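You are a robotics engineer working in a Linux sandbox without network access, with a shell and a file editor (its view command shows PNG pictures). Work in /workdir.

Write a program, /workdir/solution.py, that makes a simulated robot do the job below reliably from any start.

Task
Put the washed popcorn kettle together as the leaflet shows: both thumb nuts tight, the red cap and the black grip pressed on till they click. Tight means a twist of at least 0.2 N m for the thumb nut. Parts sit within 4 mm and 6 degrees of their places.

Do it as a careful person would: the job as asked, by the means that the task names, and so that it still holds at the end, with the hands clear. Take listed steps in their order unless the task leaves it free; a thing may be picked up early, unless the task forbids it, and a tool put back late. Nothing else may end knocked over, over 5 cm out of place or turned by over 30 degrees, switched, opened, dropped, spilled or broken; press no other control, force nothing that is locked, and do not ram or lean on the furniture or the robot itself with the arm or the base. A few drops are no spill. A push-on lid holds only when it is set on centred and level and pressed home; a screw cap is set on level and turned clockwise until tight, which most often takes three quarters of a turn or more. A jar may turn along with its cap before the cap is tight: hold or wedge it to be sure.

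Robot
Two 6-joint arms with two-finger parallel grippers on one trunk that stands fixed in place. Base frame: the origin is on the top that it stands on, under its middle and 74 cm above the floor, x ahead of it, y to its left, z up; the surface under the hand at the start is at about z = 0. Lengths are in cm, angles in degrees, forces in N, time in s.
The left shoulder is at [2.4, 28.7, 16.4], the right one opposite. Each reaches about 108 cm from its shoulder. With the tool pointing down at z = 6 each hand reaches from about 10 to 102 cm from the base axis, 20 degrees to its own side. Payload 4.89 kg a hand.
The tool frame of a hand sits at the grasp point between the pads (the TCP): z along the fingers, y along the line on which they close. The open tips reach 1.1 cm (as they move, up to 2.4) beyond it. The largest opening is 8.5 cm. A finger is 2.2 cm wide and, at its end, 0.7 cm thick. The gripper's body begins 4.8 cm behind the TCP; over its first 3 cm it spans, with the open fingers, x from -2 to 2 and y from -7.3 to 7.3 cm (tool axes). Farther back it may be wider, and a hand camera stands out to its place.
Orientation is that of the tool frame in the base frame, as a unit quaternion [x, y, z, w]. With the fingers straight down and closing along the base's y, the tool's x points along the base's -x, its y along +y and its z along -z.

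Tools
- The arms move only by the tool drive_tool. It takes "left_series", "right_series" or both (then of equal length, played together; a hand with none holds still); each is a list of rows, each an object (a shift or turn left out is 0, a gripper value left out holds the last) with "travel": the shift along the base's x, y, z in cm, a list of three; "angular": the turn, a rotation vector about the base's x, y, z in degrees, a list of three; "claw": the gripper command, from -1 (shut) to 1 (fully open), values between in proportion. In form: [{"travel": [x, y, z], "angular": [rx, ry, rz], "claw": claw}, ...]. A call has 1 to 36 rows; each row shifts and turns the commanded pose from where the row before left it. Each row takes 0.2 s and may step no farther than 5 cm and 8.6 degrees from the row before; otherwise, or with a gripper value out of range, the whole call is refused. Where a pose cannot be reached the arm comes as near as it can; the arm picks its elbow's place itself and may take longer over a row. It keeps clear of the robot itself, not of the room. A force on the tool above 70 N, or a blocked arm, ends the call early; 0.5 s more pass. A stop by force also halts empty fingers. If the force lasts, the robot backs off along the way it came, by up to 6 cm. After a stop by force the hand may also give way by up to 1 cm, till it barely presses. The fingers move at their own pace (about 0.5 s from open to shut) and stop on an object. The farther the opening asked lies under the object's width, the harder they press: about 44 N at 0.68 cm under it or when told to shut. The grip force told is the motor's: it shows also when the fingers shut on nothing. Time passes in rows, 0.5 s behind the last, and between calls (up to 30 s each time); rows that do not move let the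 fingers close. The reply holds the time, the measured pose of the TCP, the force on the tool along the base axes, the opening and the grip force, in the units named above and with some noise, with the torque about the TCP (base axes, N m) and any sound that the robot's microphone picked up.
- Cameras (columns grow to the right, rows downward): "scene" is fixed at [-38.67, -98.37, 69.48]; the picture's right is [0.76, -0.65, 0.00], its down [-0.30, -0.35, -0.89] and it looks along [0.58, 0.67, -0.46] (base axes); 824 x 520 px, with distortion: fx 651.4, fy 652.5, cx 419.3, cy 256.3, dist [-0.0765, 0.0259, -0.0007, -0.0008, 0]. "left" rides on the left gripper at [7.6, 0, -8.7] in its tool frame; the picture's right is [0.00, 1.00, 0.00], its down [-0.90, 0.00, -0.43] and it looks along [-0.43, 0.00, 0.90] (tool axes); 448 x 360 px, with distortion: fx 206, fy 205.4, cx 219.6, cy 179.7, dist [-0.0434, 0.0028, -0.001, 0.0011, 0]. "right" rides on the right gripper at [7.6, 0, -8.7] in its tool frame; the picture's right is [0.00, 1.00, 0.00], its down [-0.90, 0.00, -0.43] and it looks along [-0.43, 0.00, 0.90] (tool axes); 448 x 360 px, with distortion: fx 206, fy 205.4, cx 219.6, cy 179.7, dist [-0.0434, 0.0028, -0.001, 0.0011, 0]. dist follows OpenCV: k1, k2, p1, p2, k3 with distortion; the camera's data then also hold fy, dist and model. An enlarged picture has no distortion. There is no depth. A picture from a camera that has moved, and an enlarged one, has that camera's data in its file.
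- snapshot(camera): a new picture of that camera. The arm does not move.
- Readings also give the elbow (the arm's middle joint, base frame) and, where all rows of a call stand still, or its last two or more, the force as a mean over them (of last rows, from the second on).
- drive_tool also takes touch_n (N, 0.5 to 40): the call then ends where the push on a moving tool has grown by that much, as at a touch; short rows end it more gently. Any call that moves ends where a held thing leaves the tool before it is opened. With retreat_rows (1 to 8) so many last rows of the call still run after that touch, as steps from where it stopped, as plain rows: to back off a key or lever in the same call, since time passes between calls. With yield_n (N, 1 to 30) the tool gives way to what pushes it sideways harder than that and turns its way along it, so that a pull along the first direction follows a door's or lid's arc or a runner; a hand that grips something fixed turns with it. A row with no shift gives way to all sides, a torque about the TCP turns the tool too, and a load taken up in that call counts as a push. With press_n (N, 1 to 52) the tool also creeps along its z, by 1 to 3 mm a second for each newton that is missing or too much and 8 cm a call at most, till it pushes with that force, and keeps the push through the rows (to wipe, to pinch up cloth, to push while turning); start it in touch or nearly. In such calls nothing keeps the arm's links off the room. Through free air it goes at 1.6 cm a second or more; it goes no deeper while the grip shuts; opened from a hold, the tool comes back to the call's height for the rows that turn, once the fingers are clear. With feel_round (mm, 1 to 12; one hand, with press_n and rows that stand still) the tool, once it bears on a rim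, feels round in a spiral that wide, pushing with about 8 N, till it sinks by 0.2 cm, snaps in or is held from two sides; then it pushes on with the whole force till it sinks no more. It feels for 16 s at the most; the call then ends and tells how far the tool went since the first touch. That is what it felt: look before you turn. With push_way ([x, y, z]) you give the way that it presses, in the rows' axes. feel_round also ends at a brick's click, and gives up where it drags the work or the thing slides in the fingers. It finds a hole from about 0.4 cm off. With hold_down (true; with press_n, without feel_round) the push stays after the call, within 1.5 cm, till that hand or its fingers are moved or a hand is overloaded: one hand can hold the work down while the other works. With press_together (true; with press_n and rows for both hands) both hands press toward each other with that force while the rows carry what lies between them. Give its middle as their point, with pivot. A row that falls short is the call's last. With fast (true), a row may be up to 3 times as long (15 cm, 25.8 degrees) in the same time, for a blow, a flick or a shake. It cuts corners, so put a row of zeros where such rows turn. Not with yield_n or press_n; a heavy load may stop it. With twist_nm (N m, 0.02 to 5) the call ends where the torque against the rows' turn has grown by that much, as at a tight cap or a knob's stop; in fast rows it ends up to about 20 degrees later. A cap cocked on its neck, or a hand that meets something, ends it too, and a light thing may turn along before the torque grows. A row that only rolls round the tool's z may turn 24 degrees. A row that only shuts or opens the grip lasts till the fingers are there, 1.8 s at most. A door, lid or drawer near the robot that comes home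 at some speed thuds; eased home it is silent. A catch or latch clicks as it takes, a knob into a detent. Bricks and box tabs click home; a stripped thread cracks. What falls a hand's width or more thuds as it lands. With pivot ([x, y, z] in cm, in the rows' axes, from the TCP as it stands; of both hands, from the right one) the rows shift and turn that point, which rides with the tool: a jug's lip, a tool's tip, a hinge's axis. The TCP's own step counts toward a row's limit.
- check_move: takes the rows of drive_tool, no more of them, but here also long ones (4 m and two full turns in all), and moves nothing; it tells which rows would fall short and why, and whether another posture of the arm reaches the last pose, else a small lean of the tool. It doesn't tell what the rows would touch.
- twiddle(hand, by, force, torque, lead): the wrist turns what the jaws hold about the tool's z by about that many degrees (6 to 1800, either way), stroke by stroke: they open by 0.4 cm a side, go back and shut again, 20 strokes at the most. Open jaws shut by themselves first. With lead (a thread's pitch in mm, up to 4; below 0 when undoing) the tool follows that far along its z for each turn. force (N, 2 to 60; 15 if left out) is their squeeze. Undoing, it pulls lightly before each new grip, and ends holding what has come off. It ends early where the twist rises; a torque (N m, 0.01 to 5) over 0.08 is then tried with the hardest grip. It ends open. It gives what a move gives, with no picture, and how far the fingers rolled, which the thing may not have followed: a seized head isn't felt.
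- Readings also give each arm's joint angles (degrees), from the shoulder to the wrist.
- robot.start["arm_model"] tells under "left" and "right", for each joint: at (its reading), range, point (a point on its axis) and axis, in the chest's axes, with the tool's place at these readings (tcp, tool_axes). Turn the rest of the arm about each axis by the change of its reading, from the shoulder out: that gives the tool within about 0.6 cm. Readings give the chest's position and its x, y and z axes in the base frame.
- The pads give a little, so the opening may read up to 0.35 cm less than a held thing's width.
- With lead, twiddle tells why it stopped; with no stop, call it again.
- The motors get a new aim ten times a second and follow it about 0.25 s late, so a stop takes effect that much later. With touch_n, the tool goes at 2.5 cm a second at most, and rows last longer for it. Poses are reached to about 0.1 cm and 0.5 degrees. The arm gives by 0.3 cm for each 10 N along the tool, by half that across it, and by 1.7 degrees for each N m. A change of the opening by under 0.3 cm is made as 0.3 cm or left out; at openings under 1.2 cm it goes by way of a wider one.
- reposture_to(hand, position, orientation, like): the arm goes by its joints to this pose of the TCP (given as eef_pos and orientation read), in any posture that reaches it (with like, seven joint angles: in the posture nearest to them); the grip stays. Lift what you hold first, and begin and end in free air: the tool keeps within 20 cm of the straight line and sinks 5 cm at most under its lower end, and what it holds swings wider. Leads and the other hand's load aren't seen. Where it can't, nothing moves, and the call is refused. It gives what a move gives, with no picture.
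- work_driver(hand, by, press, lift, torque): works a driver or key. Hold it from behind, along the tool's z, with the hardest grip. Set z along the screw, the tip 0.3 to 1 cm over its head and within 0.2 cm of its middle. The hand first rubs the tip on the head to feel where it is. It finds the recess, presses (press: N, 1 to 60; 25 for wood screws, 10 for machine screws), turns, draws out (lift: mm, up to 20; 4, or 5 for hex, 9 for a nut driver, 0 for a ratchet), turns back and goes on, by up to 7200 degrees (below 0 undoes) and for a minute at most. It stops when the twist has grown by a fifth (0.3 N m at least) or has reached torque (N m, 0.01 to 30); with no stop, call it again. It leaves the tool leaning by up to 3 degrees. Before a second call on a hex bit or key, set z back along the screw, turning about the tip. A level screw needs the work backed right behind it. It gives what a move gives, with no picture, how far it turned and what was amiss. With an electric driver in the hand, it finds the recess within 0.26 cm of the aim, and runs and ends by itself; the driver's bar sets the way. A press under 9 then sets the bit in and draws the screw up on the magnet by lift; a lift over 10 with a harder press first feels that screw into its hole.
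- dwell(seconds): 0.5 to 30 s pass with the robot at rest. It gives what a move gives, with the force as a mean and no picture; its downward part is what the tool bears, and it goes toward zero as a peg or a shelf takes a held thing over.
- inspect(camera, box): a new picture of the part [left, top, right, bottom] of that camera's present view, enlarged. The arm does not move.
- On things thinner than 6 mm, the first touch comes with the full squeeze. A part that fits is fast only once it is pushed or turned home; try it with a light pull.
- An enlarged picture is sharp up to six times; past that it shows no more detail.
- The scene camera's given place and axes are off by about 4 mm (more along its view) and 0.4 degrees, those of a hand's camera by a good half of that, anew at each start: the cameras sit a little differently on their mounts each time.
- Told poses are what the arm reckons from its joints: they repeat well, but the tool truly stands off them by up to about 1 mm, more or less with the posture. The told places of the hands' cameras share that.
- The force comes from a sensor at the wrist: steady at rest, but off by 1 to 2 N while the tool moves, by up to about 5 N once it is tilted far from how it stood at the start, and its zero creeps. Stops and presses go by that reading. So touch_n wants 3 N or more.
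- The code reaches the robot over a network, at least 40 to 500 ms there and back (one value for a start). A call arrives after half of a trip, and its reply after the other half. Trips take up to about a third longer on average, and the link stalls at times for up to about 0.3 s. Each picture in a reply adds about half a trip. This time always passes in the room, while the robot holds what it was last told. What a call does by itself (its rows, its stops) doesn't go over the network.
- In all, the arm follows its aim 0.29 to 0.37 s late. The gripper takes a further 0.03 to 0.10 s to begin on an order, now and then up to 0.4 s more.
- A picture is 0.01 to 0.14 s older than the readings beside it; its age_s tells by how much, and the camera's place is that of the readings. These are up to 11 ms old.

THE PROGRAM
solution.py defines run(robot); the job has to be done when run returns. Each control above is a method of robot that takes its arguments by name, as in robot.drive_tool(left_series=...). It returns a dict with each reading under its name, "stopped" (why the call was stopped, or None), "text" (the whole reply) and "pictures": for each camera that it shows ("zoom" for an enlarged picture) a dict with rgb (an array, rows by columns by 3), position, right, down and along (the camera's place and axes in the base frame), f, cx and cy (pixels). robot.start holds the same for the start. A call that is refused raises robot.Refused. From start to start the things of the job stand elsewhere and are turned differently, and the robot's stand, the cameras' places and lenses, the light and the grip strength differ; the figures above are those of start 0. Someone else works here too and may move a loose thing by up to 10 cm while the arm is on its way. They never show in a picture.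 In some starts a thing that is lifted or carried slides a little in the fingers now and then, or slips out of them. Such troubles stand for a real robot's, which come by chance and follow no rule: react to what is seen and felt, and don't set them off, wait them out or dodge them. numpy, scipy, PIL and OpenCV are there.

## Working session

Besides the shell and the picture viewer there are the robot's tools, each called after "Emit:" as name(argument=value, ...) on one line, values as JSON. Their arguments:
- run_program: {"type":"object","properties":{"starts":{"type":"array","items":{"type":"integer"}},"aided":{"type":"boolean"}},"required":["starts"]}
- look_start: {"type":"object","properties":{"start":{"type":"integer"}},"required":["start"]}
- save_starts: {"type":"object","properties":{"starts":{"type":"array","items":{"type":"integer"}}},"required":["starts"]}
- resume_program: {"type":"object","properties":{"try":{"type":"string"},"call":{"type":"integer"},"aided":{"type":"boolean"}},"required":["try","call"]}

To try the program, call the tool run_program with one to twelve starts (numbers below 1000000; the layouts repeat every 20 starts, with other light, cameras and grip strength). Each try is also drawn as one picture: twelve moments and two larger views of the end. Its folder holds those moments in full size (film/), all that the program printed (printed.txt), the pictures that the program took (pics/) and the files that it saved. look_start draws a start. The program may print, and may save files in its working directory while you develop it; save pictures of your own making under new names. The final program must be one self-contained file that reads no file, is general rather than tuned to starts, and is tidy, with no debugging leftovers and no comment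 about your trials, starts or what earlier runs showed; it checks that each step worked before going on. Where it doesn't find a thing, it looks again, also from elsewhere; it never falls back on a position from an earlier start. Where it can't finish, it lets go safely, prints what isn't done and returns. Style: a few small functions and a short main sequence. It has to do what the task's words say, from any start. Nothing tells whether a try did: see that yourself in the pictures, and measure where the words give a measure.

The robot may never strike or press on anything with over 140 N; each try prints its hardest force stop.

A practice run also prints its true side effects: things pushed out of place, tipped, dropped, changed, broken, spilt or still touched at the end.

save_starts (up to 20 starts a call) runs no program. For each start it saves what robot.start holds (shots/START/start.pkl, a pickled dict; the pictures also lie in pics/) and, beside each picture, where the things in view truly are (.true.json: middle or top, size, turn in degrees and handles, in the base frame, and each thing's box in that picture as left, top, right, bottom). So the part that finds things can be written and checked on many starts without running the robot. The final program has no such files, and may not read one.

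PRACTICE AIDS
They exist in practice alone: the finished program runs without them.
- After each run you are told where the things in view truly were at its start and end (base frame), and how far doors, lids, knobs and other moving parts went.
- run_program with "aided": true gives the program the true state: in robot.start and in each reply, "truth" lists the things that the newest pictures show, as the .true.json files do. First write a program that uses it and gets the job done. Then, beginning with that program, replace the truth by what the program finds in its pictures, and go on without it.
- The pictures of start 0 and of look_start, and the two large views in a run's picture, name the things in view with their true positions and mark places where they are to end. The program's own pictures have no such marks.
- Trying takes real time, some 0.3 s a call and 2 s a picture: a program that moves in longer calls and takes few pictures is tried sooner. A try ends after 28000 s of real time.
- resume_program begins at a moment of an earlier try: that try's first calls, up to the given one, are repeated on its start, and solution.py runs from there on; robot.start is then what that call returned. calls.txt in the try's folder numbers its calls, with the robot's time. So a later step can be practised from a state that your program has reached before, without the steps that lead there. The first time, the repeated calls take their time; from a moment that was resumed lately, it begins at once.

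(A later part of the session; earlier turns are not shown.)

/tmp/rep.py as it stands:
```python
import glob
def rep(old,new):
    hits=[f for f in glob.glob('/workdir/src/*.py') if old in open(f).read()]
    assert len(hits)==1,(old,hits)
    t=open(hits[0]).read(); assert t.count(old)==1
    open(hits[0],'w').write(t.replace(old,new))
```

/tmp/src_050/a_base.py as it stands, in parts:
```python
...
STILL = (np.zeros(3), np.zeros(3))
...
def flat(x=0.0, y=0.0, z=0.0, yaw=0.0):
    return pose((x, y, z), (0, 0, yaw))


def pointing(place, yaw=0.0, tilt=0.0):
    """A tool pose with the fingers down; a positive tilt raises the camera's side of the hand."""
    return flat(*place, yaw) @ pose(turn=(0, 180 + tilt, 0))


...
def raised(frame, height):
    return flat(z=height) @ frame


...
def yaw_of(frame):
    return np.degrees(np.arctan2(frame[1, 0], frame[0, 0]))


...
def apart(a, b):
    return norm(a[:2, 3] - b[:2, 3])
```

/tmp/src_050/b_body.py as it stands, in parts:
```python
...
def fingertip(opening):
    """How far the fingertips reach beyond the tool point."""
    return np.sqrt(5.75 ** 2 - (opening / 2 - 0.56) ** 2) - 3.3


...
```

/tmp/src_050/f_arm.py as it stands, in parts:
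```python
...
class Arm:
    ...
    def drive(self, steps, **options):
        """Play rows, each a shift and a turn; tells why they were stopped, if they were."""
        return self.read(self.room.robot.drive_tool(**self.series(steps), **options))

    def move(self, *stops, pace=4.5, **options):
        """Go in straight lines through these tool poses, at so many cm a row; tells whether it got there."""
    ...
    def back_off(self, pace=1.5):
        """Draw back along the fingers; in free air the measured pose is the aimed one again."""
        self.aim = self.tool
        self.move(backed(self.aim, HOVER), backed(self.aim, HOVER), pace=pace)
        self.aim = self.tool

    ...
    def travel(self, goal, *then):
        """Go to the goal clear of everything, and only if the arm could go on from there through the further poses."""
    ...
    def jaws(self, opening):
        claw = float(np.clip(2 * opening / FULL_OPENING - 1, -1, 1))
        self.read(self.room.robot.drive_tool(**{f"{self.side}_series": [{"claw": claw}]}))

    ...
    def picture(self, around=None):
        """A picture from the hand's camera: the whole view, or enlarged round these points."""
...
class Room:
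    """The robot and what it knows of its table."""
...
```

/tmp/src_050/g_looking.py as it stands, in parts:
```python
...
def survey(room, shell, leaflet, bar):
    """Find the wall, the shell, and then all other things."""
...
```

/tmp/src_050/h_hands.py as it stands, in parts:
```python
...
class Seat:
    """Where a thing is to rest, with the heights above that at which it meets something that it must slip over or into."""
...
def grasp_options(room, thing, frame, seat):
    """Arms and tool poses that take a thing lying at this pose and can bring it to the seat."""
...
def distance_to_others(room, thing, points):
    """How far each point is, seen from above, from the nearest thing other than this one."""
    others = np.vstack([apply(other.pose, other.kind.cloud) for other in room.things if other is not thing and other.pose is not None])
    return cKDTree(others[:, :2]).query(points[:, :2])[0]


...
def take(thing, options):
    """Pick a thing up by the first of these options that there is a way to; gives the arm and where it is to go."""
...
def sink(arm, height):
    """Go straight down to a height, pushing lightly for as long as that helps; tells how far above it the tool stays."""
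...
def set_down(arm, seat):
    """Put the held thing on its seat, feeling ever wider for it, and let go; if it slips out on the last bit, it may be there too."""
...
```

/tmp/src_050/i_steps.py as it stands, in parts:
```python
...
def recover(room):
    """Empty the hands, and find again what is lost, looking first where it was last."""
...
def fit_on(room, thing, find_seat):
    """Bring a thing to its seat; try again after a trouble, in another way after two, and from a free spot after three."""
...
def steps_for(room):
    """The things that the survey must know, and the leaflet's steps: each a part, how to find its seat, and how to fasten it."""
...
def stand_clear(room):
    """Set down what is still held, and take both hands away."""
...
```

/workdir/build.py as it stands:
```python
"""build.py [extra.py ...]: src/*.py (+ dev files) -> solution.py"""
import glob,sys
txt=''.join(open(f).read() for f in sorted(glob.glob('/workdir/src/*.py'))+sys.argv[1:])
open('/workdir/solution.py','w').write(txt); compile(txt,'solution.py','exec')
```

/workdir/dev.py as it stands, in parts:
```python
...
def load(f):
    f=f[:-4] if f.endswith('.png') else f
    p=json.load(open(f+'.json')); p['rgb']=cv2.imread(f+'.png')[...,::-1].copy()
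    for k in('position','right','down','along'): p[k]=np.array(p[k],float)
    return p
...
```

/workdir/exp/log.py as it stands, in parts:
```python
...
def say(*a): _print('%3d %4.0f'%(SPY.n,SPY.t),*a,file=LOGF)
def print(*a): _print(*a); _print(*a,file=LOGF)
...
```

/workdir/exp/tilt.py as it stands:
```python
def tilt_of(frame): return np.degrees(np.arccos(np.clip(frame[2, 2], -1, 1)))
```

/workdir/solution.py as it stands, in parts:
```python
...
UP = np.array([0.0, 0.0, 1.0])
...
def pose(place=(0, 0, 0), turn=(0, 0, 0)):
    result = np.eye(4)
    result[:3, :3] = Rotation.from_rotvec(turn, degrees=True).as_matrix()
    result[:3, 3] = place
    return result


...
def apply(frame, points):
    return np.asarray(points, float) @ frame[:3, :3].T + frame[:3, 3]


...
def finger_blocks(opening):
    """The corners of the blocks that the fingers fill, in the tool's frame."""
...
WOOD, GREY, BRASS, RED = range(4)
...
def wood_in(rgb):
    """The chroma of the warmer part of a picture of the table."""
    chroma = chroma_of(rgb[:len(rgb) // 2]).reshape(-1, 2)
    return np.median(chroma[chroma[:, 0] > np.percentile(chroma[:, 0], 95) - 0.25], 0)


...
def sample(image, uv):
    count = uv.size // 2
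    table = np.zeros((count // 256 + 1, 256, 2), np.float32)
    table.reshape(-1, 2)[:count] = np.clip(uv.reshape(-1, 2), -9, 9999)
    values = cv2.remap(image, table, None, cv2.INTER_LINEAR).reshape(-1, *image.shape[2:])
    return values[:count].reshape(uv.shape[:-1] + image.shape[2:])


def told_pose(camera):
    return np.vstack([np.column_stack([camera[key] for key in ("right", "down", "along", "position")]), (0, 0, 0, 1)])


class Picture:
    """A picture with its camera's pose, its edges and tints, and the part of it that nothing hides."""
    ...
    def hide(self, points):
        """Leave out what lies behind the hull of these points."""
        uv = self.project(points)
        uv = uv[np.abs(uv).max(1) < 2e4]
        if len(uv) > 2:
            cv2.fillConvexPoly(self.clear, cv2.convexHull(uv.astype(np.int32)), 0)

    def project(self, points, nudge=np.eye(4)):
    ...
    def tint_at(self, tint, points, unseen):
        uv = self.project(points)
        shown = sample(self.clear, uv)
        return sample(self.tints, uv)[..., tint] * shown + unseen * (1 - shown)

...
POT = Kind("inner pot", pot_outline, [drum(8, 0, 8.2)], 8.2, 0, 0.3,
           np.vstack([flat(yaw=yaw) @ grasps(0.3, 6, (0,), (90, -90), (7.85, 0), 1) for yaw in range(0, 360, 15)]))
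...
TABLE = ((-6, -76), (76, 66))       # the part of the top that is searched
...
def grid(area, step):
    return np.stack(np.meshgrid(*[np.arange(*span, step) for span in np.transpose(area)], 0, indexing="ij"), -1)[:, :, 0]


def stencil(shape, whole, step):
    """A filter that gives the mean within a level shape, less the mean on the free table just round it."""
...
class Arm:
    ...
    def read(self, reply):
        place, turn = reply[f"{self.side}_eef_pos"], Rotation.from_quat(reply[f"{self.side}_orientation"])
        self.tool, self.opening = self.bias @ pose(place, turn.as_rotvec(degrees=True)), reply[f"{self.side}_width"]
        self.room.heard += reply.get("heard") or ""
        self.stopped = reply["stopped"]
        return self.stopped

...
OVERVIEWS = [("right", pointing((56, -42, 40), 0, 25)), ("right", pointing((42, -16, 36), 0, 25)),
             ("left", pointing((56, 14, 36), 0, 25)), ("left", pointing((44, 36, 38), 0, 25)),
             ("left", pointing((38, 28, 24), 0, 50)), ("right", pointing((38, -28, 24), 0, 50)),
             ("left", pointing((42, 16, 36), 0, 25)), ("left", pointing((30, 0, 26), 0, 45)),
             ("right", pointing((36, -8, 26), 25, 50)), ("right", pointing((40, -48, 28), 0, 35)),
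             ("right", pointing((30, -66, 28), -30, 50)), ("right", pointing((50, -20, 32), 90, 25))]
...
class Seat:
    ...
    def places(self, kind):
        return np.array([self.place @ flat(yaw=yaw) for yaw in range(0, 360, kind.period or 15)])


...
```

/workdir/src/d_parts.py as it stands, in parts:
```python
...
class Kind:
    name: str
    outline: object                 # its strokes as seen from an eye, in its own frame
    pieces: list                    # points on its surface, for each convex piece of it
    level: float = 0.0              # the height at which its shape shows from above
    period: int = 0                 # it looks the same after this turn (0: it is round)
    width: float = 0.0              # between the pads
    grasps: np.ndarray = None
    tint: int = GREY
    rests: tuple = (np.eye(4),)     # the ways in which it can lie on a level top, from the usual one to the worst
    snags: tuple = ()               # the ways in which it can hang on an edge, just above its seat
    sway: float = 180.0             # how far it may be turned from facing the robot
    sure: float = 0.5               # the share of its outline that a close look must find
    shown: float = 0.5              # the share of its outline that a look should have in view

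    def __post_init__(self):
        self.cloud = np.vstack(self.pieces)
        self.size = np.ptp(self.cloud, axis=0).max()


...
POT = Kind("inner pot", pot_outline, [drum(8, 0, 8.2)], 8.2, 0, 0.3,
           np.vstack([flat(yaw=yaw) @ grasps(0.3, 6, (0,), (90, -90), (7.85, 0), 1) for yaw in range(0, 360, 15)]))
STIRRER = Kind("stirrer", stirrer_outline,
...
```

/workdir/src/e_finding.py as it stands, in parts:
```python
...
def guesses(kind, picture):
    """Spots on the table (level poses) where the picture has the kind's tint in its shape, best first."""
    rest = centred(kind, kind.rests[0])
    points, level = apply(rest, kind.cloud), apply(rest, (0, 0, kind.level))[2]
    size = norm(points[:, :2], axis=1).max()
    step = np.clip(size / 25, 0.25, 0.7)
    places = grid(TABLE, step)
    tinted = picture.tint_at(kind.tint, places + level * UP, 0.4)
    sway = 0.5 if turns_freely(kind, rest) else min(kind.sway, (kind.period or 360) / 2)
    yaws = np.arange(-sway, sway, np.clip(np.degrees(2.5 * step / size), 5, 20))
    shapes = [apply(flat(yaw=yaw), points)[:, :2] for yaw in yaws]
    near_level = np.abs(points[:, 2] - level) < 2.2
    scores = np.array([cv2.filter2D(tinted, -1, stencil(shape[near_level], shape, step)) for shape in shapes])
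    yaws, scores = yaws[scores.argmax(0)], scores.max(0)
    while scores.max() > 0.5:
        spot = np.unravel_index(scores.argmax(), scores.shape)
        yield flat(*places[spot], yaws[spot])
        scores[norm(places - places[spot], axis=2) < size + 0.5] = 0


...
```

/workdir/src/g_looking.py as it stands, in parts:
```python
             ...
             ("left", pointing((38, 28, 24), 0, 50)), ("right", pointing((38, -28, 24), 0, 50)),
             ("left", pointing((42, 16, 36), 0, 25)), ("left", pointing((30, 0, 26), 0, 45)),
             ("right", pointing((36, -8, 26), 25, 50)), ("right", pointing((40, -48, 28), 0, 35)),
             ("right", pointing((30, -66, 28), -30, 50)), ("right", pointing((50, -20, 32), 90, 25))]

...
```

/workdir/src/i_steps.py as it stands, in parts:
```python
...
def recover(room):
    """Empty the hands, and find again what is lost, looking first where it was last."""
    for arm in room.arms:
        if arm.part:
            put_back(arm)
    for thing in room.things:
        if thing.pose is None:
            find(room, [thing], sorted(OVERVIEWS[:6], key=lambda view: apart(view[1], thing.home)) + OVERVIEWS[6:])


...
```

View /tmp/m211.png

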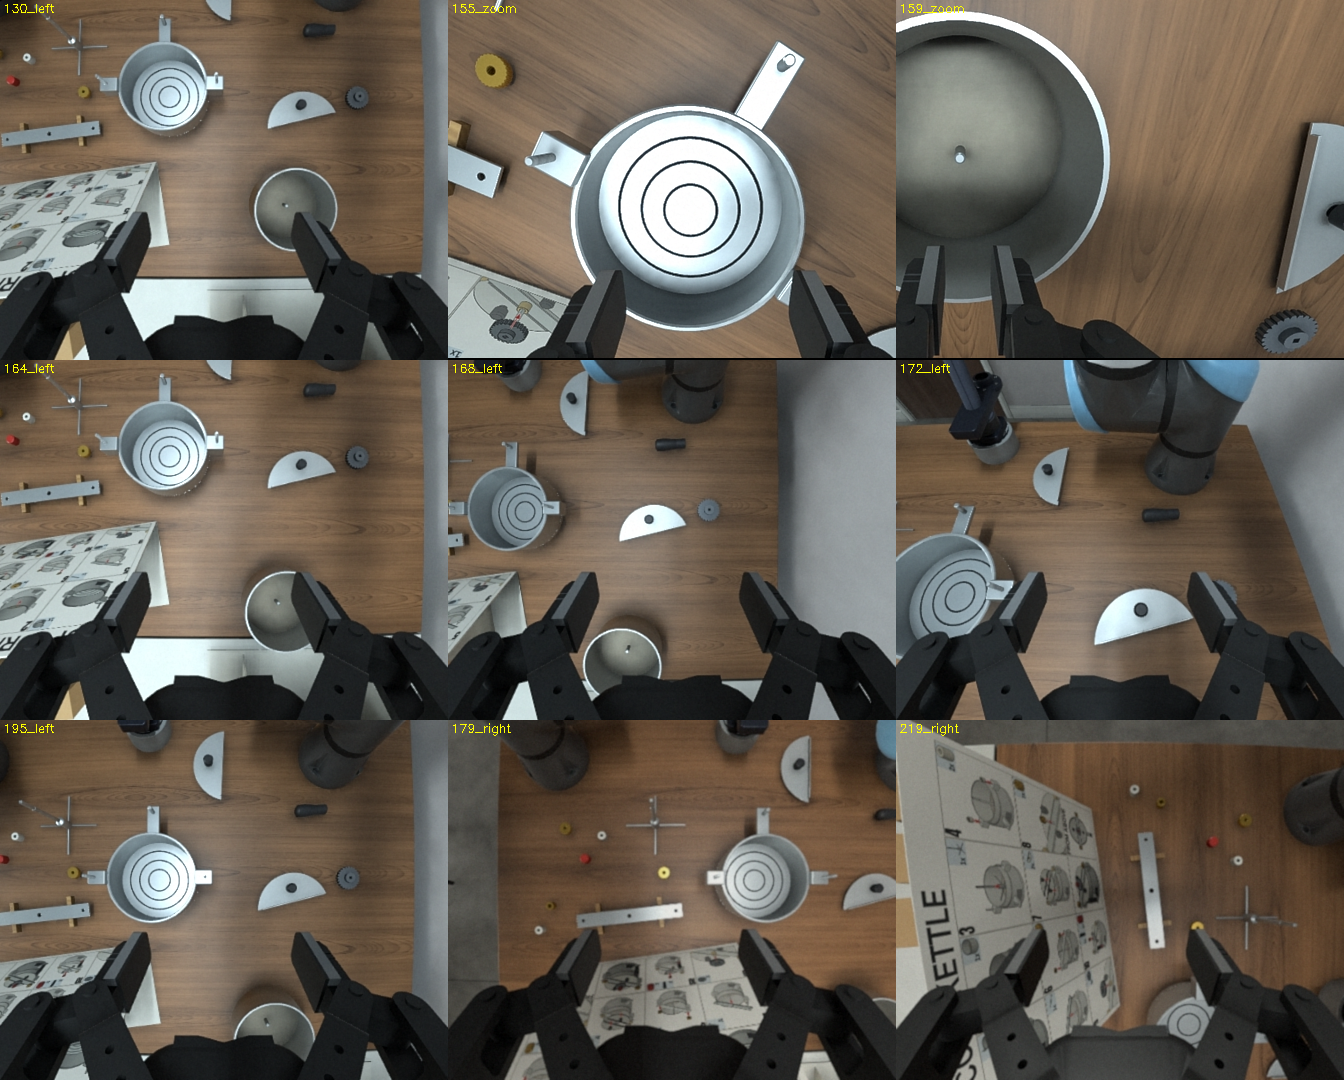

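```bash
cd /workdir && cat > /tmp/cover.py <<'E'
import json,sys
exec(open('/workdir/solution.py').read())
D=json.load(open('/workdir/runs/051_start211/pics/164_left.json'))
LM=np.eye(4); LM[:3]=np.column_stack([[0,1,0],[-.903,0,-.43],[-.43,0,.903],[7.6,0,-8.7]])
LAY=json.load(open('/workdir/layouts.json'))
def pic(tool,rgb=None,cam=None):
    rgb=np.zeros((360,448,3),np.uint8) if rgb is None else rgb
    p=Picture(dict(D,rgb=rgb),tool@LM if cam is None else cam,wood_in(rgb) if cam is not None else np.zeros(2))
    for c in finger_blocks(8.5): p.hide(apply(tool,c))
    return p
if __name__=='__main__':
    G=grid(TABLE,.25); out=[]
    for z,r in ((1,2.5),(8.2,9)):
        n=0
        for side,tool in OVERVIEWS:
            p=pic(tool); vis=(sample(p.clear,p.project(G+z*UP))>.99)&(norm(G-p.pose[:3,3],axis=2)<62)
            n=n+(cv2.distanceTransform(vis.astype(np.uint8),cv2.DIST_L2,5)>r*4)
        im=cv2.cvtColor((np.minimum(n,4)*60).astype(np.uint8),cv2.COLOR_GRAY2BGR)
        for L in LAY.values():
            for u in (L['things'] if isinstance(L,dict) else L):
                if (u['name']=='inner pot')==(z>2) and not any(w in u['name'] for w in('leaflet','shell','rest','carton')):
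                    c=(int((u['centre'][1]+76)*4),int((u['centre'][0]+6)*4)); cv2.circle(im,c,2,(0,0,255),-1)
        out.append(im)
    cv2.imwrite('/tmp/cover.png',np.vstack(out))
    for f in ('130_left','164_left','168_left','195_left'):
        d=json.load(open(f'/workdir/runs/051_start211/pics/{f}.json')); rgb=cv2.imread(f'/workdir/runs/051_start211/pics/{f}.png')[...,::-1].copy()
        cam=told_pose(d); p=pic(cam@inv(LM),rgb,cam); step=8/25; places=grid(TABLE,step); t=p.tint_at(GREY,places+8.2*UP,.4); P=POT.cloud
        s=cv2.filter2D(t,-1,stencil(P[P[:,2]>6,:2],P[:,:2],step)); s[norm(places-(63,27,0),axis=2)>12]=0
        i=np.unravel_index(s.argmax(),s.shape); print(f,s.max(),places[i])
E
python3 -c "
import json;L=json.load(open('/workdir/layouts.json'));print(str(L['0'])[:400])"; python3 /tmp/cover.py
```

```text
[{'name': 'inner pot', 'c': [54.0, 12.7, 4.1], 'yaw': -177.0}, {'name': 'stirrer', 'c': [29.0, -25.0, 6.3], 'yaw': -65.0}, {'name': 'crossbar', 'c': [46.3, -32.7, 1.7], 'yaw': -91.0}, {'name': 'spacer', 'c': [34.2, -45.7, 0.8], 'yaw': 179.0}, {'name': 'half lid', 'c': [21.1, 32.3, 1.5], 'yaw': -81.0}, {'name': 'spacer', 'c': [17.4, -18.5, 0.8], 'yaw': 4.0}, {'name': 'half lid', 'c': [36.2, 25.0, 1Traceback (most recent call last):
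  File "/tmp/cover.py", line 22, in <module>
    c=(int((u['centre'][1]+76)*4),int((u['centre'][0]+6)*4)); cv2.circle(im,c,2,(0,0,255),-1)
            ~^^^^^^^^^^
KeyError: 'centre'
```

```bash
cd /workdir && sed -i "s/u\['centre'\]/u['c']/g" /tmp/cover.py && python3 /tmp/cover.py
```

```text
130_left 0.72901535 [58.64 28.32  0.  ]
164_left 0.4451849 [66.96 26.72  0.  ]
168_left 0.26082242 [66.96 26.72  0.  ]
195_left 0.11624298 [66.96 26.4   0.  ]
```

View /tmp/cover.png

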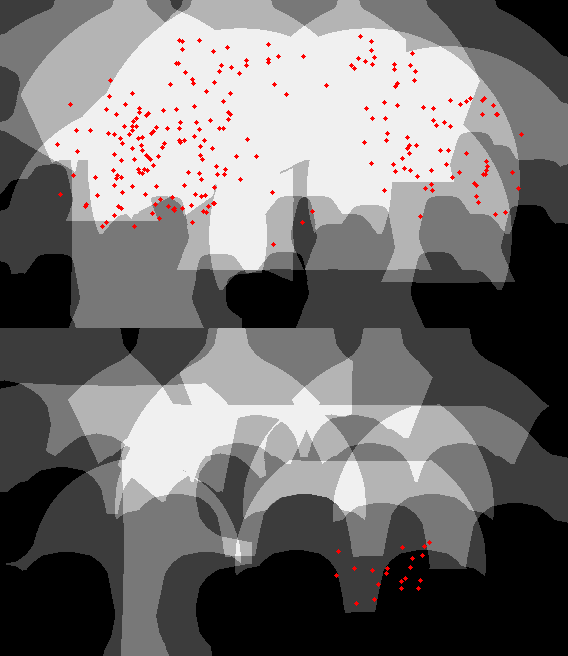

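```bash
cd /workdir; sed -n 575,596p runs/051_start212/calls.txt; cat > exp/r212.py <<'E'
np.set_printoptions(suppress=True,linewidth=200,precision=3)
def run(robot):
    print(robot.start['text'][:600]); print('heard',robot.start.get('heard'))
    robot.start=dict(robot.start,pictures={a:robot.snapshot(camera=a)['pictures'][a] for a in ('left','right')})
    robot.start.update({k:v for k,v in robot.dwell(seconds=0.5).items() if k!='pictures'})
    room=Room(robot); room.wall=66; a=min(room.arms,key=lambda a:a.tool[2,3])
    def truth(tag):
        d=robot.dwell(seconds=0.5); print(tag,d[a.side+'_eef_pos'],d[a.side+'_force'],d[a.side+'_width'],'heard',room.heard)
        for u in robot.snapshot(camera='scene')['truth']:
            if u['name'] in('shaft cap',): print('    ',u)
    truth('start'); T=a.tool
    a.move(raised(T,3)); truth('off')
    a.jaws(3.6); G=pointing((*T[:2,3],14.6+fingertip(2)),yaw_of(T)+180); a.move(G,pace=1); truth('round'); a.jaws(0); truth('shut')
    for dz in (.1,.2,.3,.5,.8):
        a.move(raised(G,dz),pace=.1); truth('pull %s'%dz)
    a.move(G,pace=.1,touch_n=5); a.jaws(3.6); a.move(raised(T,3)); truth('off'); a.jaws(0); sink(a,T[2,3]-1)
    for f in (16,30): a.drive([STILL]*8,press_n=f); truth('press')
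    a.back_off(); truth('end')
E
python3 build.py exp/r212.py
```

```text
575 1160.5 s drive_tool
576 1161.7 s drive_tool
577 1162.9 s drive_tool
578 1164.2 s drive_tool
579 1164.3 s inspect
580 1164.6 s check_move
581 1165.8 s drive_tool
582 1166.4 s check_move
583 1170.8 s drive_tool
584 1171.0 s inspect
585 1173.3 s drive_tool
586 1174.5 s drive_tool
587 1175.8 s drive_tool
588 1177.0 s drive_tool
589 1178.2 s drive_tool
590 1180.0 s drive_tool
591 1181.4 s drive_tool
592 1182.7 s drive_tool
593 1183.9 s drive_tool
594 1186.0 s drive_tool
595 1186.1 s inspect
596 1187.5 s drive_tool
```

Emit:
resume_program(try="051_start212", call=601, aided=true)

```text
start 212: the program ran to its end; ended at 1247 s after 47 calls; force stops 0; side effects: none; picture: runs/052_start212/film.png
truly, at the start (base frame, cm): inner pot middle [56.6, 25.3, 4.1], turned -22.0 degrees; stirrer middle [19.4, -20.2, 6.3], turned 137.0 degrees; crossbar middle [44.8, -22.7, 1.7], turned -85.0 degrees; spacer middle [46.9, 2.1, 0.8], turned -106.0 degrees; spacer middle [36.4, -19.6, 0.8], turned -103.0 degrees; half lid middle [36.7, 26.5, 1.5], turned -76.0 degrees; shaft bush middle [37.2, -28.9, 0.7], turned -167.0 degrees; thumb nut middle [30.4, -40.7, 0.8], turned 173.0 degrees; thumb nut middle [30.9, -35.4, 0.8], turned 139.0 degrees; shaft cap middle [23.5, -41.9, 0.9], turned -173.0 degrees; handle grip middle [37.7, 44.8, 1.3], turned 61.0 degrees; kettle leaflet middle [63.2, -24.4, 13.3], turned -92.0 degrees; wooden rest middle [44.8, -22.7, 0.7], turned -85.0 degrees; kettle shell middle [32.2, 3.0, 6.2], turned -90.0 degrees; pod stand leaflet middle [88.6, 32.0, 13.3], turned 90.0 degrees; decaf pod carton middle [85.5, -19.0, 5.0], turned 95.0 degrees
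truly, at the end (base frame, cm): inner pot middle [34.9, 3.1, 6.3], turned 8.0 degrees; crossbar middle [35.0, 3.0, 10.8], turned -90.0 degrees; spacer middle [35.0, -7.4, 9.8], turned -118.0 degrees; half lid middle [39.8, 3.0, 11.2], turned 90.0 degrees; half lid middle [30.0, 3.1, 11.2], turned -90.0 degrees; drive gear middle [35.0, 3.1, 13.3], turned -180.0 degrees; thumb nut middle [34.9, -7.4, 11.8], turned 61.0 degrees; thumb nut middle [35.0, 13.4, 11.8], turned 28.0 degrees; shaft cap middle [35.0, 3.1, 15.1], turned 99.0 degrees; handle grip middle [22.0, 3.0, 10.3], turned 90.0 degrees; kettle shell middle [32.2, 3.0, 6.2], turned -90.0 degrees; wooden rest middle [44.8, -22.7, 0.7], turned -85.0 degrees; kettle leaflet middle [63.2, -24.4, 13.3], turned -92.0 degrees
.4, 58.5]
right joints all
heard None
start [35.1, 3.05, 18.33] [-0.4, 0.9, 0.3] 0.0 heard 
     {'name': 'shaft cap', 'centre': [35.0, 3.1, 15.1], 'size': [2.0, 2.0, 1.7], 'yaw': 99.0, 'tilt': 0, 'foot_top_z': [14.3, 16.0]}
off [35.07, 3.03, 21.34] [-0.8, 0.1, -1.0] 0.0 heard 
     {'name': 'shaft cap', 'centre': [34.9, 3.1, 15.1], 'size': [2.0, 2.0, 1.7], 'yaw': 99.0, 'tilt': 0, 'foot_top_z': [14.3, 16.0]}
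round [35.08, 3.03, 17.03] [-0.2, 0.6, 0.8] 3.58 heard 
     {'name': 'shaft cap', 'centre': [34.9, 3.1, 15.1], 'size': [2.0, 2.0, 1.7], 'yaw': 99.0, 'tilt': 0, 'foot_top_z': [14.3, 16.0]}
shut [35.08, 3.04, 17.04] [-0.2, 0.6, 1.0] 1.98 heard 
     {'name': 'shaft cap', 'centre': [35.0, 3.0, 15.1], 'size': [2.0, 2.0, 1.7], 'yaw': 99.0, 'tilt': 0, 'foot_top_z': [14.3, 16.0]}
pull 0.1 [35.06, 3.04, 17.1] [-0.1, 0.8, 0.2] 1.98 heard 
     {'name': 'shaft cap', 'centre': [35.0, 3.0, 15.2], 'size': [2.0, 2.0, 1.7], 'yaw': 99.0, 'tilt': 0, 'foot_top_z': [14.3, 16.0]}
pull 0.2 [35.07, 3.03, 17.16] [-0.1, 0.6, 0.6] 1.98 heard 
     {'name': 'shaft cap', 'centre': [35.0, 3.0, 15.2], 'size': [2.0, 2.0, 1.7], 'yaw': 99.0, 'tilt': 0, 'foot_top_z': [14.4, 16.1]}
pull 0.3 [35.08, 3.03, 17.27] [-0.3, 0.9, -0.7] 1.98 heard 
     {'name': 'shaft cap', 'centre': [35.0, 3.0, 15.3], 'size': [2.0, 2.0, 1.7], 'yaw': 99.0, 'tilt': 0, 'foot_top_z': [14.5, 16.2]}
pull 0.5 [35.1, 3.03, 17.4] [-0.7, 0.2, -2.3] 1.98 heard 
     {'name': 'shaft cap', 'centre': [35.0, 3.0, 15.5], 'size': [2.0, 2.0, 1.7], 'yaw': 99.0, 'tilt': 0, 'foot_top_z': [14.6, 16.4]}
pull 0.8 [35.1, 3.04, 17.71] [-0.5, 0.7, -3.3] 1.98 heard 
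     {'name': 'shaft cap', 'centre': [35.0, 3.0, 15.8], 'size': [2.0, 2.0, 1.7], 'yaw': 99.0, 'tilt': 0, 'foot_top_z': [14.9, 16.7]}
off [35.1, 3.04, 21.35] [0.0, 1.1, -1.6] 3.65 heard 
     {'name': 'shaft cap', 'centre': [35.0, 3.0, 15.1], 'size': [2.0, 2.0, 1.7], 'yaw': 99.0, 'tilt': 0, 'foot_top_z': [14.3, 16.0]}
press [35.14, 3.07, 18.31] [-2.0, -0.2, 14.0] 0.0 heard 
     {'name': 'shaft cap', 'centre': [35.0, 3.1, 15.1], 'size': [2.0, 2.0, 1.7], 'yaw': 99.0, 'tilt': 0, 'foot_top_z': [14.3, 16.0]}
press [35.14, 3.11, 18.3] [-2.8, -3.9, 30.2] 0.0 heard 
     {'name': 'shaft cap', 'centre': [35.0, 3.1, 15.1], 'size': [2.0, 2.0, 1.7], 'yaw': 99.0, 'tilt': 0, 'foot_top_z': [14.3, 16.0]}
end [35.07, 3.02, 24.03] [-1.2, 1.1, -0.3] 0.0 heard 
     {'name': 'shaft cap', 'centre': [35.0, 3.1, 15.1], 'size': [2.0, 2.0, 1.7], 'yaw': 99.0, 'tilt': 0, 'foot_top_z': [14.3, 16.0]}
```

```bash
cd /workdir && sed -i "s/if u\['name'\] in('shaft cap',): print('    ',u)/if u['name'] in('shaft cap','stirrer','drive gear'): print('    ',u['name'],u['centre'])/; s/for dz in (.1,.2,.3,.5,.8)/for dz in (.8,)/; s/print(robot.start\['text'\]\[:600\]); //" exp/r212.py && sed -i "s/for u in robot.snapshot(camera='scene')\['truth'\]:/for u in {u['name']:u for c in ('scene','left','right') for u in robot.snapshot(camera=c)['truth']}.values():/" exp/r212.py && python3 build.py exp/r212.py
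```

```text
(no output)
```

Emit:
resume_program(try="051_start212", call=601, aided=true)

```text
start 212: the program ran to its end; ended at 1242 s after 53 calls; force stops 0; side effects: none; picture: runs/053_start212/film.png
truly, at the start (base frame, cm): inner pot middle [56.6, 25.3, 4.1], turned -22.0 degrees; stirrer middle [19.4, -20.2, 6.3], turned 137.0 degrees; crossbar middle [44.8, -22.7, 1.7], turned -85.0 degrees; spacer middle [46.9, 2.1, 0.8], turned -106.0 degrees; spacer middle [36.4, -19.6, 0.8], turned -103.0 degrees; half lid middle [36.7, 26.5, 1.5], turned -76.0 degrees; shaft bush middle [37.2, -28.9, 0.7], turned -167.0 degrees; thumb nut middle [30.4, -40.7, 0.8], turned 173.0 degrees; thumb nut middle [30.9, -35.4, 0.8], turned 139.0 degrees; shaft cap middle [23.5, -41.9, 0.9], turned -173.0 degrees; handle grip middle [37.7, 44.8, 1.3], turned 61.0 degrees; kettle leaflet middle [63.2, -24.4, 13.3], turned -92.0 degrees; wooden rest middle [44.8, -22.7, 0.7], turned -85.0 degrees; kettle shell middle [32.2, 3.0, 6.2], turned -90.0 degrees; pod stand leaflet middle [88.6, 32.0, 13.3], turned 90.0 degrees; decaf pod carton middle [85.5, -19.0, 5.0], turned 95.0 degrees
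truly, at the end (base frame, cm): inner pot middle [35.0, 3.1, 6.3], turned 8.0 degrees; crossbar middle [35.0, 3.0, 10.8], turned -90.0 degrees; spacer middle [35.0, -7.4, 9.8], turned -118.0 degrees; half lid middle [39.8, 3.0, 11.2], turned 90.0 degrees; half lid middle [30.0, 3.1, 11.2], turned -90.0 degrees; drive gear middle [35.0, 3.0, 13.3], turned -180.0 degrees; thumb nut middle [34.9, -7.4, 11.8], turned 61.0 degrees; thumb nut middle [35.0, 13.4, 11.8], turned 28.0 degrees; shaft cap middle [35.0, 3.1, 15.1], turned 99.0 degrees; handle grip middle [22.0, 3.0, 10.3], turned 90.0 degrees; kettle shell middle [32.2, 3.0, 6.2], turned -90.0 degrees; wooden rest middle [44.8, -22.7, 0.7], turned -85.0 degrees; kettle leaflet middle [63.2, -24.4, 13.3], turned -92.0 degrees
heard None
start [35.1, 3.05, 18.33] [-0.2, 0.9, 0.6] 0.0 heard 
     drive gear [34.9, 3.1, 13.3]
     shaft cap [35.0, 3.1, 15.1]
off [35.08, 3.03, 21.34] [-0.2, 1.1, -0.6] 0.0 heard 
     drive gear [34.9, 3.1, 13.3]
     shaft cap [34.9, 3.1, 15.1]
round [35.08, 3.05, 17.04] [0.2, 0.5, -0.1] 3.58 heard 
     drive gear [34.9, 3.1, 13.3]
     shaft cap [34.9, 3.1, 15.1]
shut [35.09, 3.06, 17.06] [-0.1, 0.7, 0.5] 1.98 heard 
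     drive gear [35.0, 3.0, 13.3]
     shaft cap [35.0, 3.0, 15.1]
pull 0.8 [35.1, 3.06, 17.75] [-0.6, 0.5, -3.4] 1.98 heard 
     drive gear [34.9, 3.0, 13.7]
     shaft cap [35.0, 3.0, 15.8]
off [35.03, 3.06, 21.32] [-0.4, 0.5, -0.5] 3.65 heard 
     drive gear [34.9, 3.0, 13.3]
     shaft cap [35.0, 3.0, 15.1]
press [35.09, 3.1, 18.32] [-2.6, -2.1, 14.7] 0.0 heard 
     drive gear [34.9, 3.0, 13.3]
     shaft cap [35.0, 3.1, 15.1]
press [35.1, 3.11, 18.31] [-3.6, -2.7, 28.2] 0.0 heard 
     drive gear [35.0, 3.1, 13.3]
     shaft cap [35.0, 3.1, 15.1]
end [35.02, 3.03, 24.05] [-0.2, 0.7, -0.4] 0.0 heard 
     drive gear [35.0, 3.0, 13.3]
     shaft cap [35.0, 3.1, 15.1]
```

```bash
cd /workdir && python3 - <<'E'
exec(open('/tmp/rep.py').read())
rep('''             ("left", pointing((42, 16, 36), 0, 25)), ("left", pointing((30, 0, 26), 0, 45)),
''','''             ("left", pointing((74, 20, 38), 0, 30)), ("left", pointing((66, 40, 36), 0, 25)),
             ("left", pointing((42, 16, 36), 0, 25)), ("left", pointing((30, 0, 26), 0, 45)),
''')
rep('''("right", pointing((30, -66, 28), -30, 50)), ("right", pointing((50, -20, 32), 90, 25))]''',
'''("right", pointing((30, -66, 28), -30, 50)), ("right", pointing((50, -20, 32), 90, 25)),
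             ("right", pointing((68, -64, 38), 0, 25))]''')
rep("sorted(OVERVIEWS[:6], key=lambda view: apart(view[1], thing.home)) + OVERVIEWS[6:]","sorted(OVERVIEWS[:8], key=lambda view: apart(view[1], thing.home)) + OVERVIEWS[8:]")
rep("while scores.max() > 0.5:","while scores.max() > kind.contrast:")
rep('''    sure: float = 0.5    ''','''    contrast: float = 0.5           # how far its tint must stand out from what is round it, to be worth a close look
    sure: float = 0.5    ''')
rep("(7.85, 0), 1) for yaw in range(0, 360, 15)]))","(7.85, 0), 1) for yaw in range(0, 360, 15)]), contrast=0.25)")
E
python3 build.py && python3 /tmp/cover.py
```

```text
130_left 0.72901535 [58.64 28.32  0.  ]
164_left 0.4451849 [66.96 26.72  0.  ]
168_left 0.26082242 [66.96 26.72  0.  ]
195_left 0.11624298 [66.96 26.4   0.  ]
```

View /tmp/cover.png

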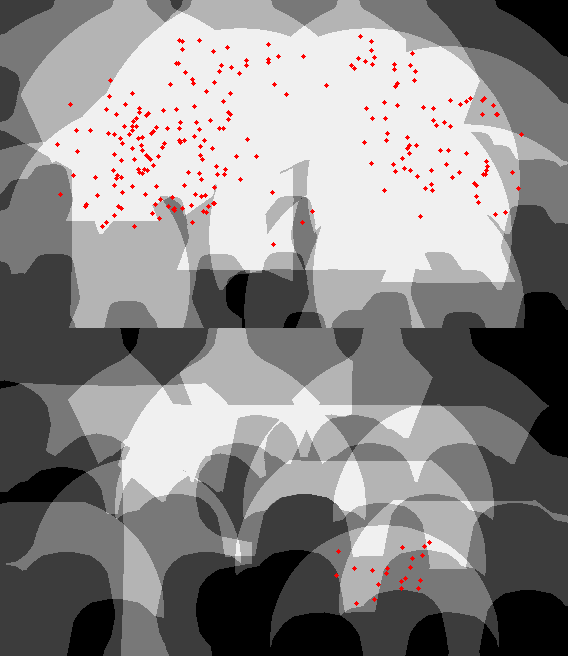

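```bash
cd /workdir && cat > exp/farpot.py <<'E'
def _run(robot):
    room=Room(robot); marks,steps=steps_for(room); survey(room,*marks); K=marks[0].pose[:2,3]
    pot,find_seat,_=steps[0]; first=pot.pose; say('##### surveyed')
    for side,tool in OVERVIEWS[6:8]+OVERVIEWS[-1:]:
        with suppress(NoWay):
            arm=next(a for a in room.arms if a.side==side); arm.jaws(8.5); arm.travel(tool); arm.picture(); say('##### view ok',tool[:3,3])
    for dx,dy in ((32,14),(34,24),(32,36),(33,43)):
        goal=Seat(flat(*(K+(dx,dy))))
        if distance_to_others(room,pot,goal.place[None,:3,3])[0]<9: continue
        with suppress(Trouble):
            set_down(*take(pot,[(*o,goal) for o in grasp_options(room,pot,pot.pose,goal)])); pot.pose=None; pot.home=first
        say('##### set',goal.place[:2,3]); recover(room); say('##### found',pot.pose[:2,3])
    fit_on(room,pot,find_seat); stand_clear(room)
E
python3 build.py exp/tilt.py exp/log.py exp/farpot.py
```

```text
(no output)
```

Emit:
run_program(starts=[211,213,214,205], aided=true)

```text
start 211: the program ran to its end; ended at 505 s after 377 calls; force stops 0; side effects: none; picture: runs/054_start211/film.png
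truly, at the start (base frame, cm): inner pot middle [59.0, 28.5, 4.1], turned -178.0 degrees; stirrer middle [22.0, -18.9, 6.3], turned 0.0 degrees; crossbar middle [42.8, -24.7, 1.7], turned -84.0 degrees; spacer middle [46.1, -45.6, 0.8], turned -107.0 degrees; half lid middle [8.5, 13.5, 1.5], turned -2.0 degrees; spacer middle [24.7, -30.9, 0.8], turned 104.0 degrees; half lid middle [36.6, 31.8, 1.5], turned -76.0 degrees; shaft bush middle [40.6, -43.0, 0.7], turned -11.0 degrees; drive gear middle [34.4, 45.7, 0.8], turned -83.0 degrees; thumb nut middle [22.9, -39.4, 0.8], turned -114.0 degrees; thumb nut middle [33.1, -17.0, 0.8], turned -7.0 degrees; shaft cap middle [29.8, -34.9, 0.9], turned -76.0 degrees; handle grip middle [19.1, 36.6, 1.3], turned 96.0 degrees; kettle leaflet middle [61.7, -19.8, 13.3], turned -82.0 degrees; lungo pod carton middle [85.5, -30.0, 5.0], turned 88.0 degrees; decaf pod carton middle [85.5, -19.0, 5.0], turned 95.0 degrees
truly, at the end (base frame, cm): inner pot middle [35.0, 2.9, 6.3], turned 169.0 degrees; stirrer middle [22.0, -18.9, 6.3], turned 0.0 degrees; crossbar middle [42.8, -24.7, 1.7], turned -84.0 degrees; spacer middle [46.1, -45.6, 0.8], turned -107.0 degrees; half lid middle [8.5, 13.5, 1.5], turned -2.0 degrees; spacer middle [24.7, -30.9, 0.8], turned 104.0 degrees; half lid middle [36.6, 31.8, 1.5], turned -76.0 degrees; shaft bush middle [40.6, -43.0, 0.7], turned -11.0 degrees; drive gear middle [34.4, 45.7, 0.8], turned -83.0 degrees; thumb nut middle [22.9, -39.4, 0.8], turned -114.0 degrees; thumb nut middle [33.1, -17.0, 0.8], turned -7.0 degrees; shaft cap middle [29.8, -34.9, 0.9], turned -76.0 degrees; handle grip middle [19.1, 36.6, 1.3], turned 96.0 degrees

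start 213: the program ran to its end; ended at 348 s after 284 calls; force stops 0; side effects: none; picture: runs/054_start213/film.png
truly, at the start (base frame, cm): inner pot middle [62.8, 13.2, 4.1], turned 111.0 degrees; stirrer middle [29.2, -31.1, 6.3], turned -75.0 degrees; crossbar middle [45.5, -34.0, 1.7], turned -90.0 degrees; spacer middle [37.9, -57.7, 0.8], turned -49.0 degrees; half lid middle [10.0, 17.2, 1.5], turned 79.0 degrees; spacer middle [27.5, -43.7, 0.8], turned -39.0 degrees; half lid middle [34.8, 16.9, 1.5], turned -57.0 degrees; drive gear middle [41.7, 32.0, 0.8], turned 136.0 degrees; thumb nut middle [12.3, -16.1, 0.8], turned -18.0 degrees; thumb nut middle [45.2, -54.5, 0.8], turned 155.0 degrees; handle grip middle [20.3, 23.3, 1.3], turned -6.0 degrees; kettle leaflet middle [62.1, -29.3, 13.3], turned -95.0 degrees; wooden rest middle [45.5, -34.0, 0.7], turned -90.0 degrees; kettle shell middle [32.2, -7.0, 6.2], turned -90.0 degrees; pod stand leaflet middle [88.6, 22.0, 13.3], turned 90.0 degrees
truly, at the end (base frame, cm): inner pot middle [35.0, -7.1, 6.3], turned -97.0 degrees; stirrer middle [29.2, -31.1, 6.3], turned -75.0 degrees; crossbar middle [45.5, -34.0, 1.7], turned -90.0 degrees; spacer middle [37.9, -57.7, 0.8], turned -49.0 degrees; half lid middle [10.0, 17.2, 1.5], turned 79.0 degrees; spacer middle [27.5, -43.7, 0.8], turned -39.0 degrees; half lid middle [34.8, 16.9, 1.5], turned -57.0 degrees; shaft bush middle [14.0, -48.5, 0.7], turned 65.0 degrees; drive gear middle [41.7, 32.0, 0.8], turned 136.0 degrees; thumb nut middle [12.3, -16.1, 0.8], turned -18.0 degrees; thumb nut middle [45.2, -54.5, 0.8], turned 155.0 degrees; shaft cap middle [21.4, -49.5, 0.9], turned -13.0 degrees; handle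 grip middle [20.3, 23.3, 1.3], turned -6.0 degrees

start 214: the program ran to its end; ended at 121 s after 103 calls; force stops 0; side effects: none; picture: runs/054_start214/film.png
truly, at the start (base frame, cm): inner pot middle [49.9, 8.7, 4.1], turned -83.0 degrees; stirrer middle [26.2, -31.2, 6.3], turned 87.0 degrees; crossbar middle [43.4, -32.9, 1.7], turned -89.0 degrees; half lid middle [10.3, 26.6, 1.5], turned -102.0 degrees; spacer middle [26.5, -53.3, 0.8], turned 118.0 degrees; half lid middle [23.5, 20.4, 1.5], turned -80.0 degrees; shaft bush middle [25.5, -44.9, 0.7], turned 0.0 degrees; drive gear middle [31.6, 36.1, 0.8], turned 98.0 degrees; thumb nut middle [32.6, -47.4, 0.8], turned 146.0 degrees; thumb nut middle [9.0, -14.5, 0.8], turned -143.0 degrees; shaft cap middle [31.2, -42.8, 0.9], turned 79.0 degrees; handle grip middle [48.2, 29.1, 1.3], turned 7.0 degrees; kettle leaflet middle [59.1, -39.8, 13.3], turned -92.0 degrees; wooden rest middle [43.4, -32.9, 0.7], turned -89.0 degrees; kettle shell middle [27.2, -7.0, 6.2], turned -90.0 degrees; decaf pod carton middle [80.5, -29.0, 5.0], turned 95.0 degrees
truly, at the end (base frame, cm): inner pot middle [49.9, 8.7, 4.1], turned -83.0 degrees; stirrer middle [26.2, -31.2, 6.3], turned 87.0 degrees; crossbar middle [43.4, -32.9, 1.7], turned -89.0 degrees; spacer middle [14.8, -27.7, 0.8], turned -39.0 degrees; half lid middle [10.3, 26.6, 1.5], turned -102.0 degrees; spacer middle [26.5, -53.3, 0.8], turned 118.0 degrees; half lid middle [23.5, 20.4, 1.5], turned -80.0 degrees; shaft bush middle [25.5, -44.9, 0.7], turned 0.0 degrees; drive gear middle [31.6, 36.1, 0.8], turned 98.0 degrees; thumb nut middle [32.6, -47.4, 0.8], turned 146.0 degrees; thumb nut middle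 [9.0, -14.5, 0.8], turned -143.0 degrees; shaft cap middle [31.2, -42.8, 0.9], turned 79.0 degrees; handle grip middle [48.2, 29.1, 1.3], turned 7.0 degrees; pod stand leaflet middle [83.6, 22.0, 13.3], turned 90.0 degrees
Traceback (most recent call last):
  File "solution.py", line 1576, in run
    try: _run(SPY)
         ~~~~^^^^^
  File "solution.py", line 1584, in _run
    arm=next(a for a in room.arms if a.side==side); arm.jaws(8.5); arm.travel(tool); arm.picture(); say('##### view ok',tool[:3,3])
                                                                   ~~~~~~~~~~^^^^^^
  File "solution.py", line 1539, in g
    try: r=f(*a,**k)
           ~^^^^^^^^
  File "solution.py", line 850, in travel
    raise Trouble(f"the {self.side} arm did not get there: {self.stopped or 'it fell short'}")
<run_path>.Trouble: the left arm did not get there: stopped in row 17 (left hand): the arm was blocked (forearm on something outside); the commanded pose is now the measured one

start 205: the program ran to its end; ended at 382 s after 270 calls; force stops 0; side effects: none; picture: runs/054_start205/film.png
truly, at the start (base frame, cm): inner pot middle [55.8, 8.1, 4.1], turned -80.0 degrees; stirrer middle [22.0, -41.2, 6.3], turned 166.0 degrees; crossbar middle [40.3, -29.9, 1.7], turned -90.0 degrees; spacer middle [45.7, -46.4, 0.8], turned -165.0 degrees; half lid middle [7.3, 27.2, 1.5], turned -155.0 degrees; half lid middle [27.3, 20.8, 1.5], turned -79.0 degrees; shaft bush middle [31.9, -56.7, 0.7], turned 76.0 degrees; drive gear middle [40.0, 31.9, 0.8], turned 169.0 degrees; thumb nut middle [20.0, -58.3, 0.8], turned -86.0 degrees; thumb nut middle [28.2, -27.3, 0.8], turned -11.0 degrees; shaft cap middle [42.0, -8.0, 0.9], turned 80.0 degrees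; handle grip middle [20.0, 39.1, 1.3], turned -20.0 degrees; kettle leaflet middle [59.7, -24.8, 13.3], turned -90.0 degrees; lungo pod carton middle [80.5, -35.0, 5.0], turned 88.0 degrees; ristretto pod carton middle [80.5, -46.0, 5.0], turned 93.0 degrees; decaf pod carton middle [80.5, -24.0, 5.0], turned 95.0 degrees
truly, at the end (base frame, cm): inner pot middle [30.0, -2.0, 6.3], turned 103.0 degrees; stirrer middle [22.0, -41.2, 6.3], turned 166.0 degrees; crossbar middle [40.3, -29.9, 1.7], turned -90.0 degrees; spacer middle [45.7, -46.4, 0.8], turned -165.0 degrees; half lid middle [7.3, 27.2, 1.5], turned -155.0 degrees; spacer middle [20.7, -27.3, 0.8], turned 98.0 degrees; half lid middle [27.3, 20.8, 1.5], turned -79.0 degrees; shaft bush middle [31.9, -56.7, 0.7], turned 76.0 degrees; drive gear middle [40.0, 31.9, 0.8], turned 169.0 degrees; thumb nut middle [20.0, -58.3, 0.8], turned -86.0 degrees; thumb nut middle [28.2, -27.3, 0.8], turned -11.0 degrees; shaft cap middle [42.0, -8.0, 0.9], turned 80.0 degrees; handle grip middle [20.0, 39.1, 1.3], turned -20.0 degrees
```

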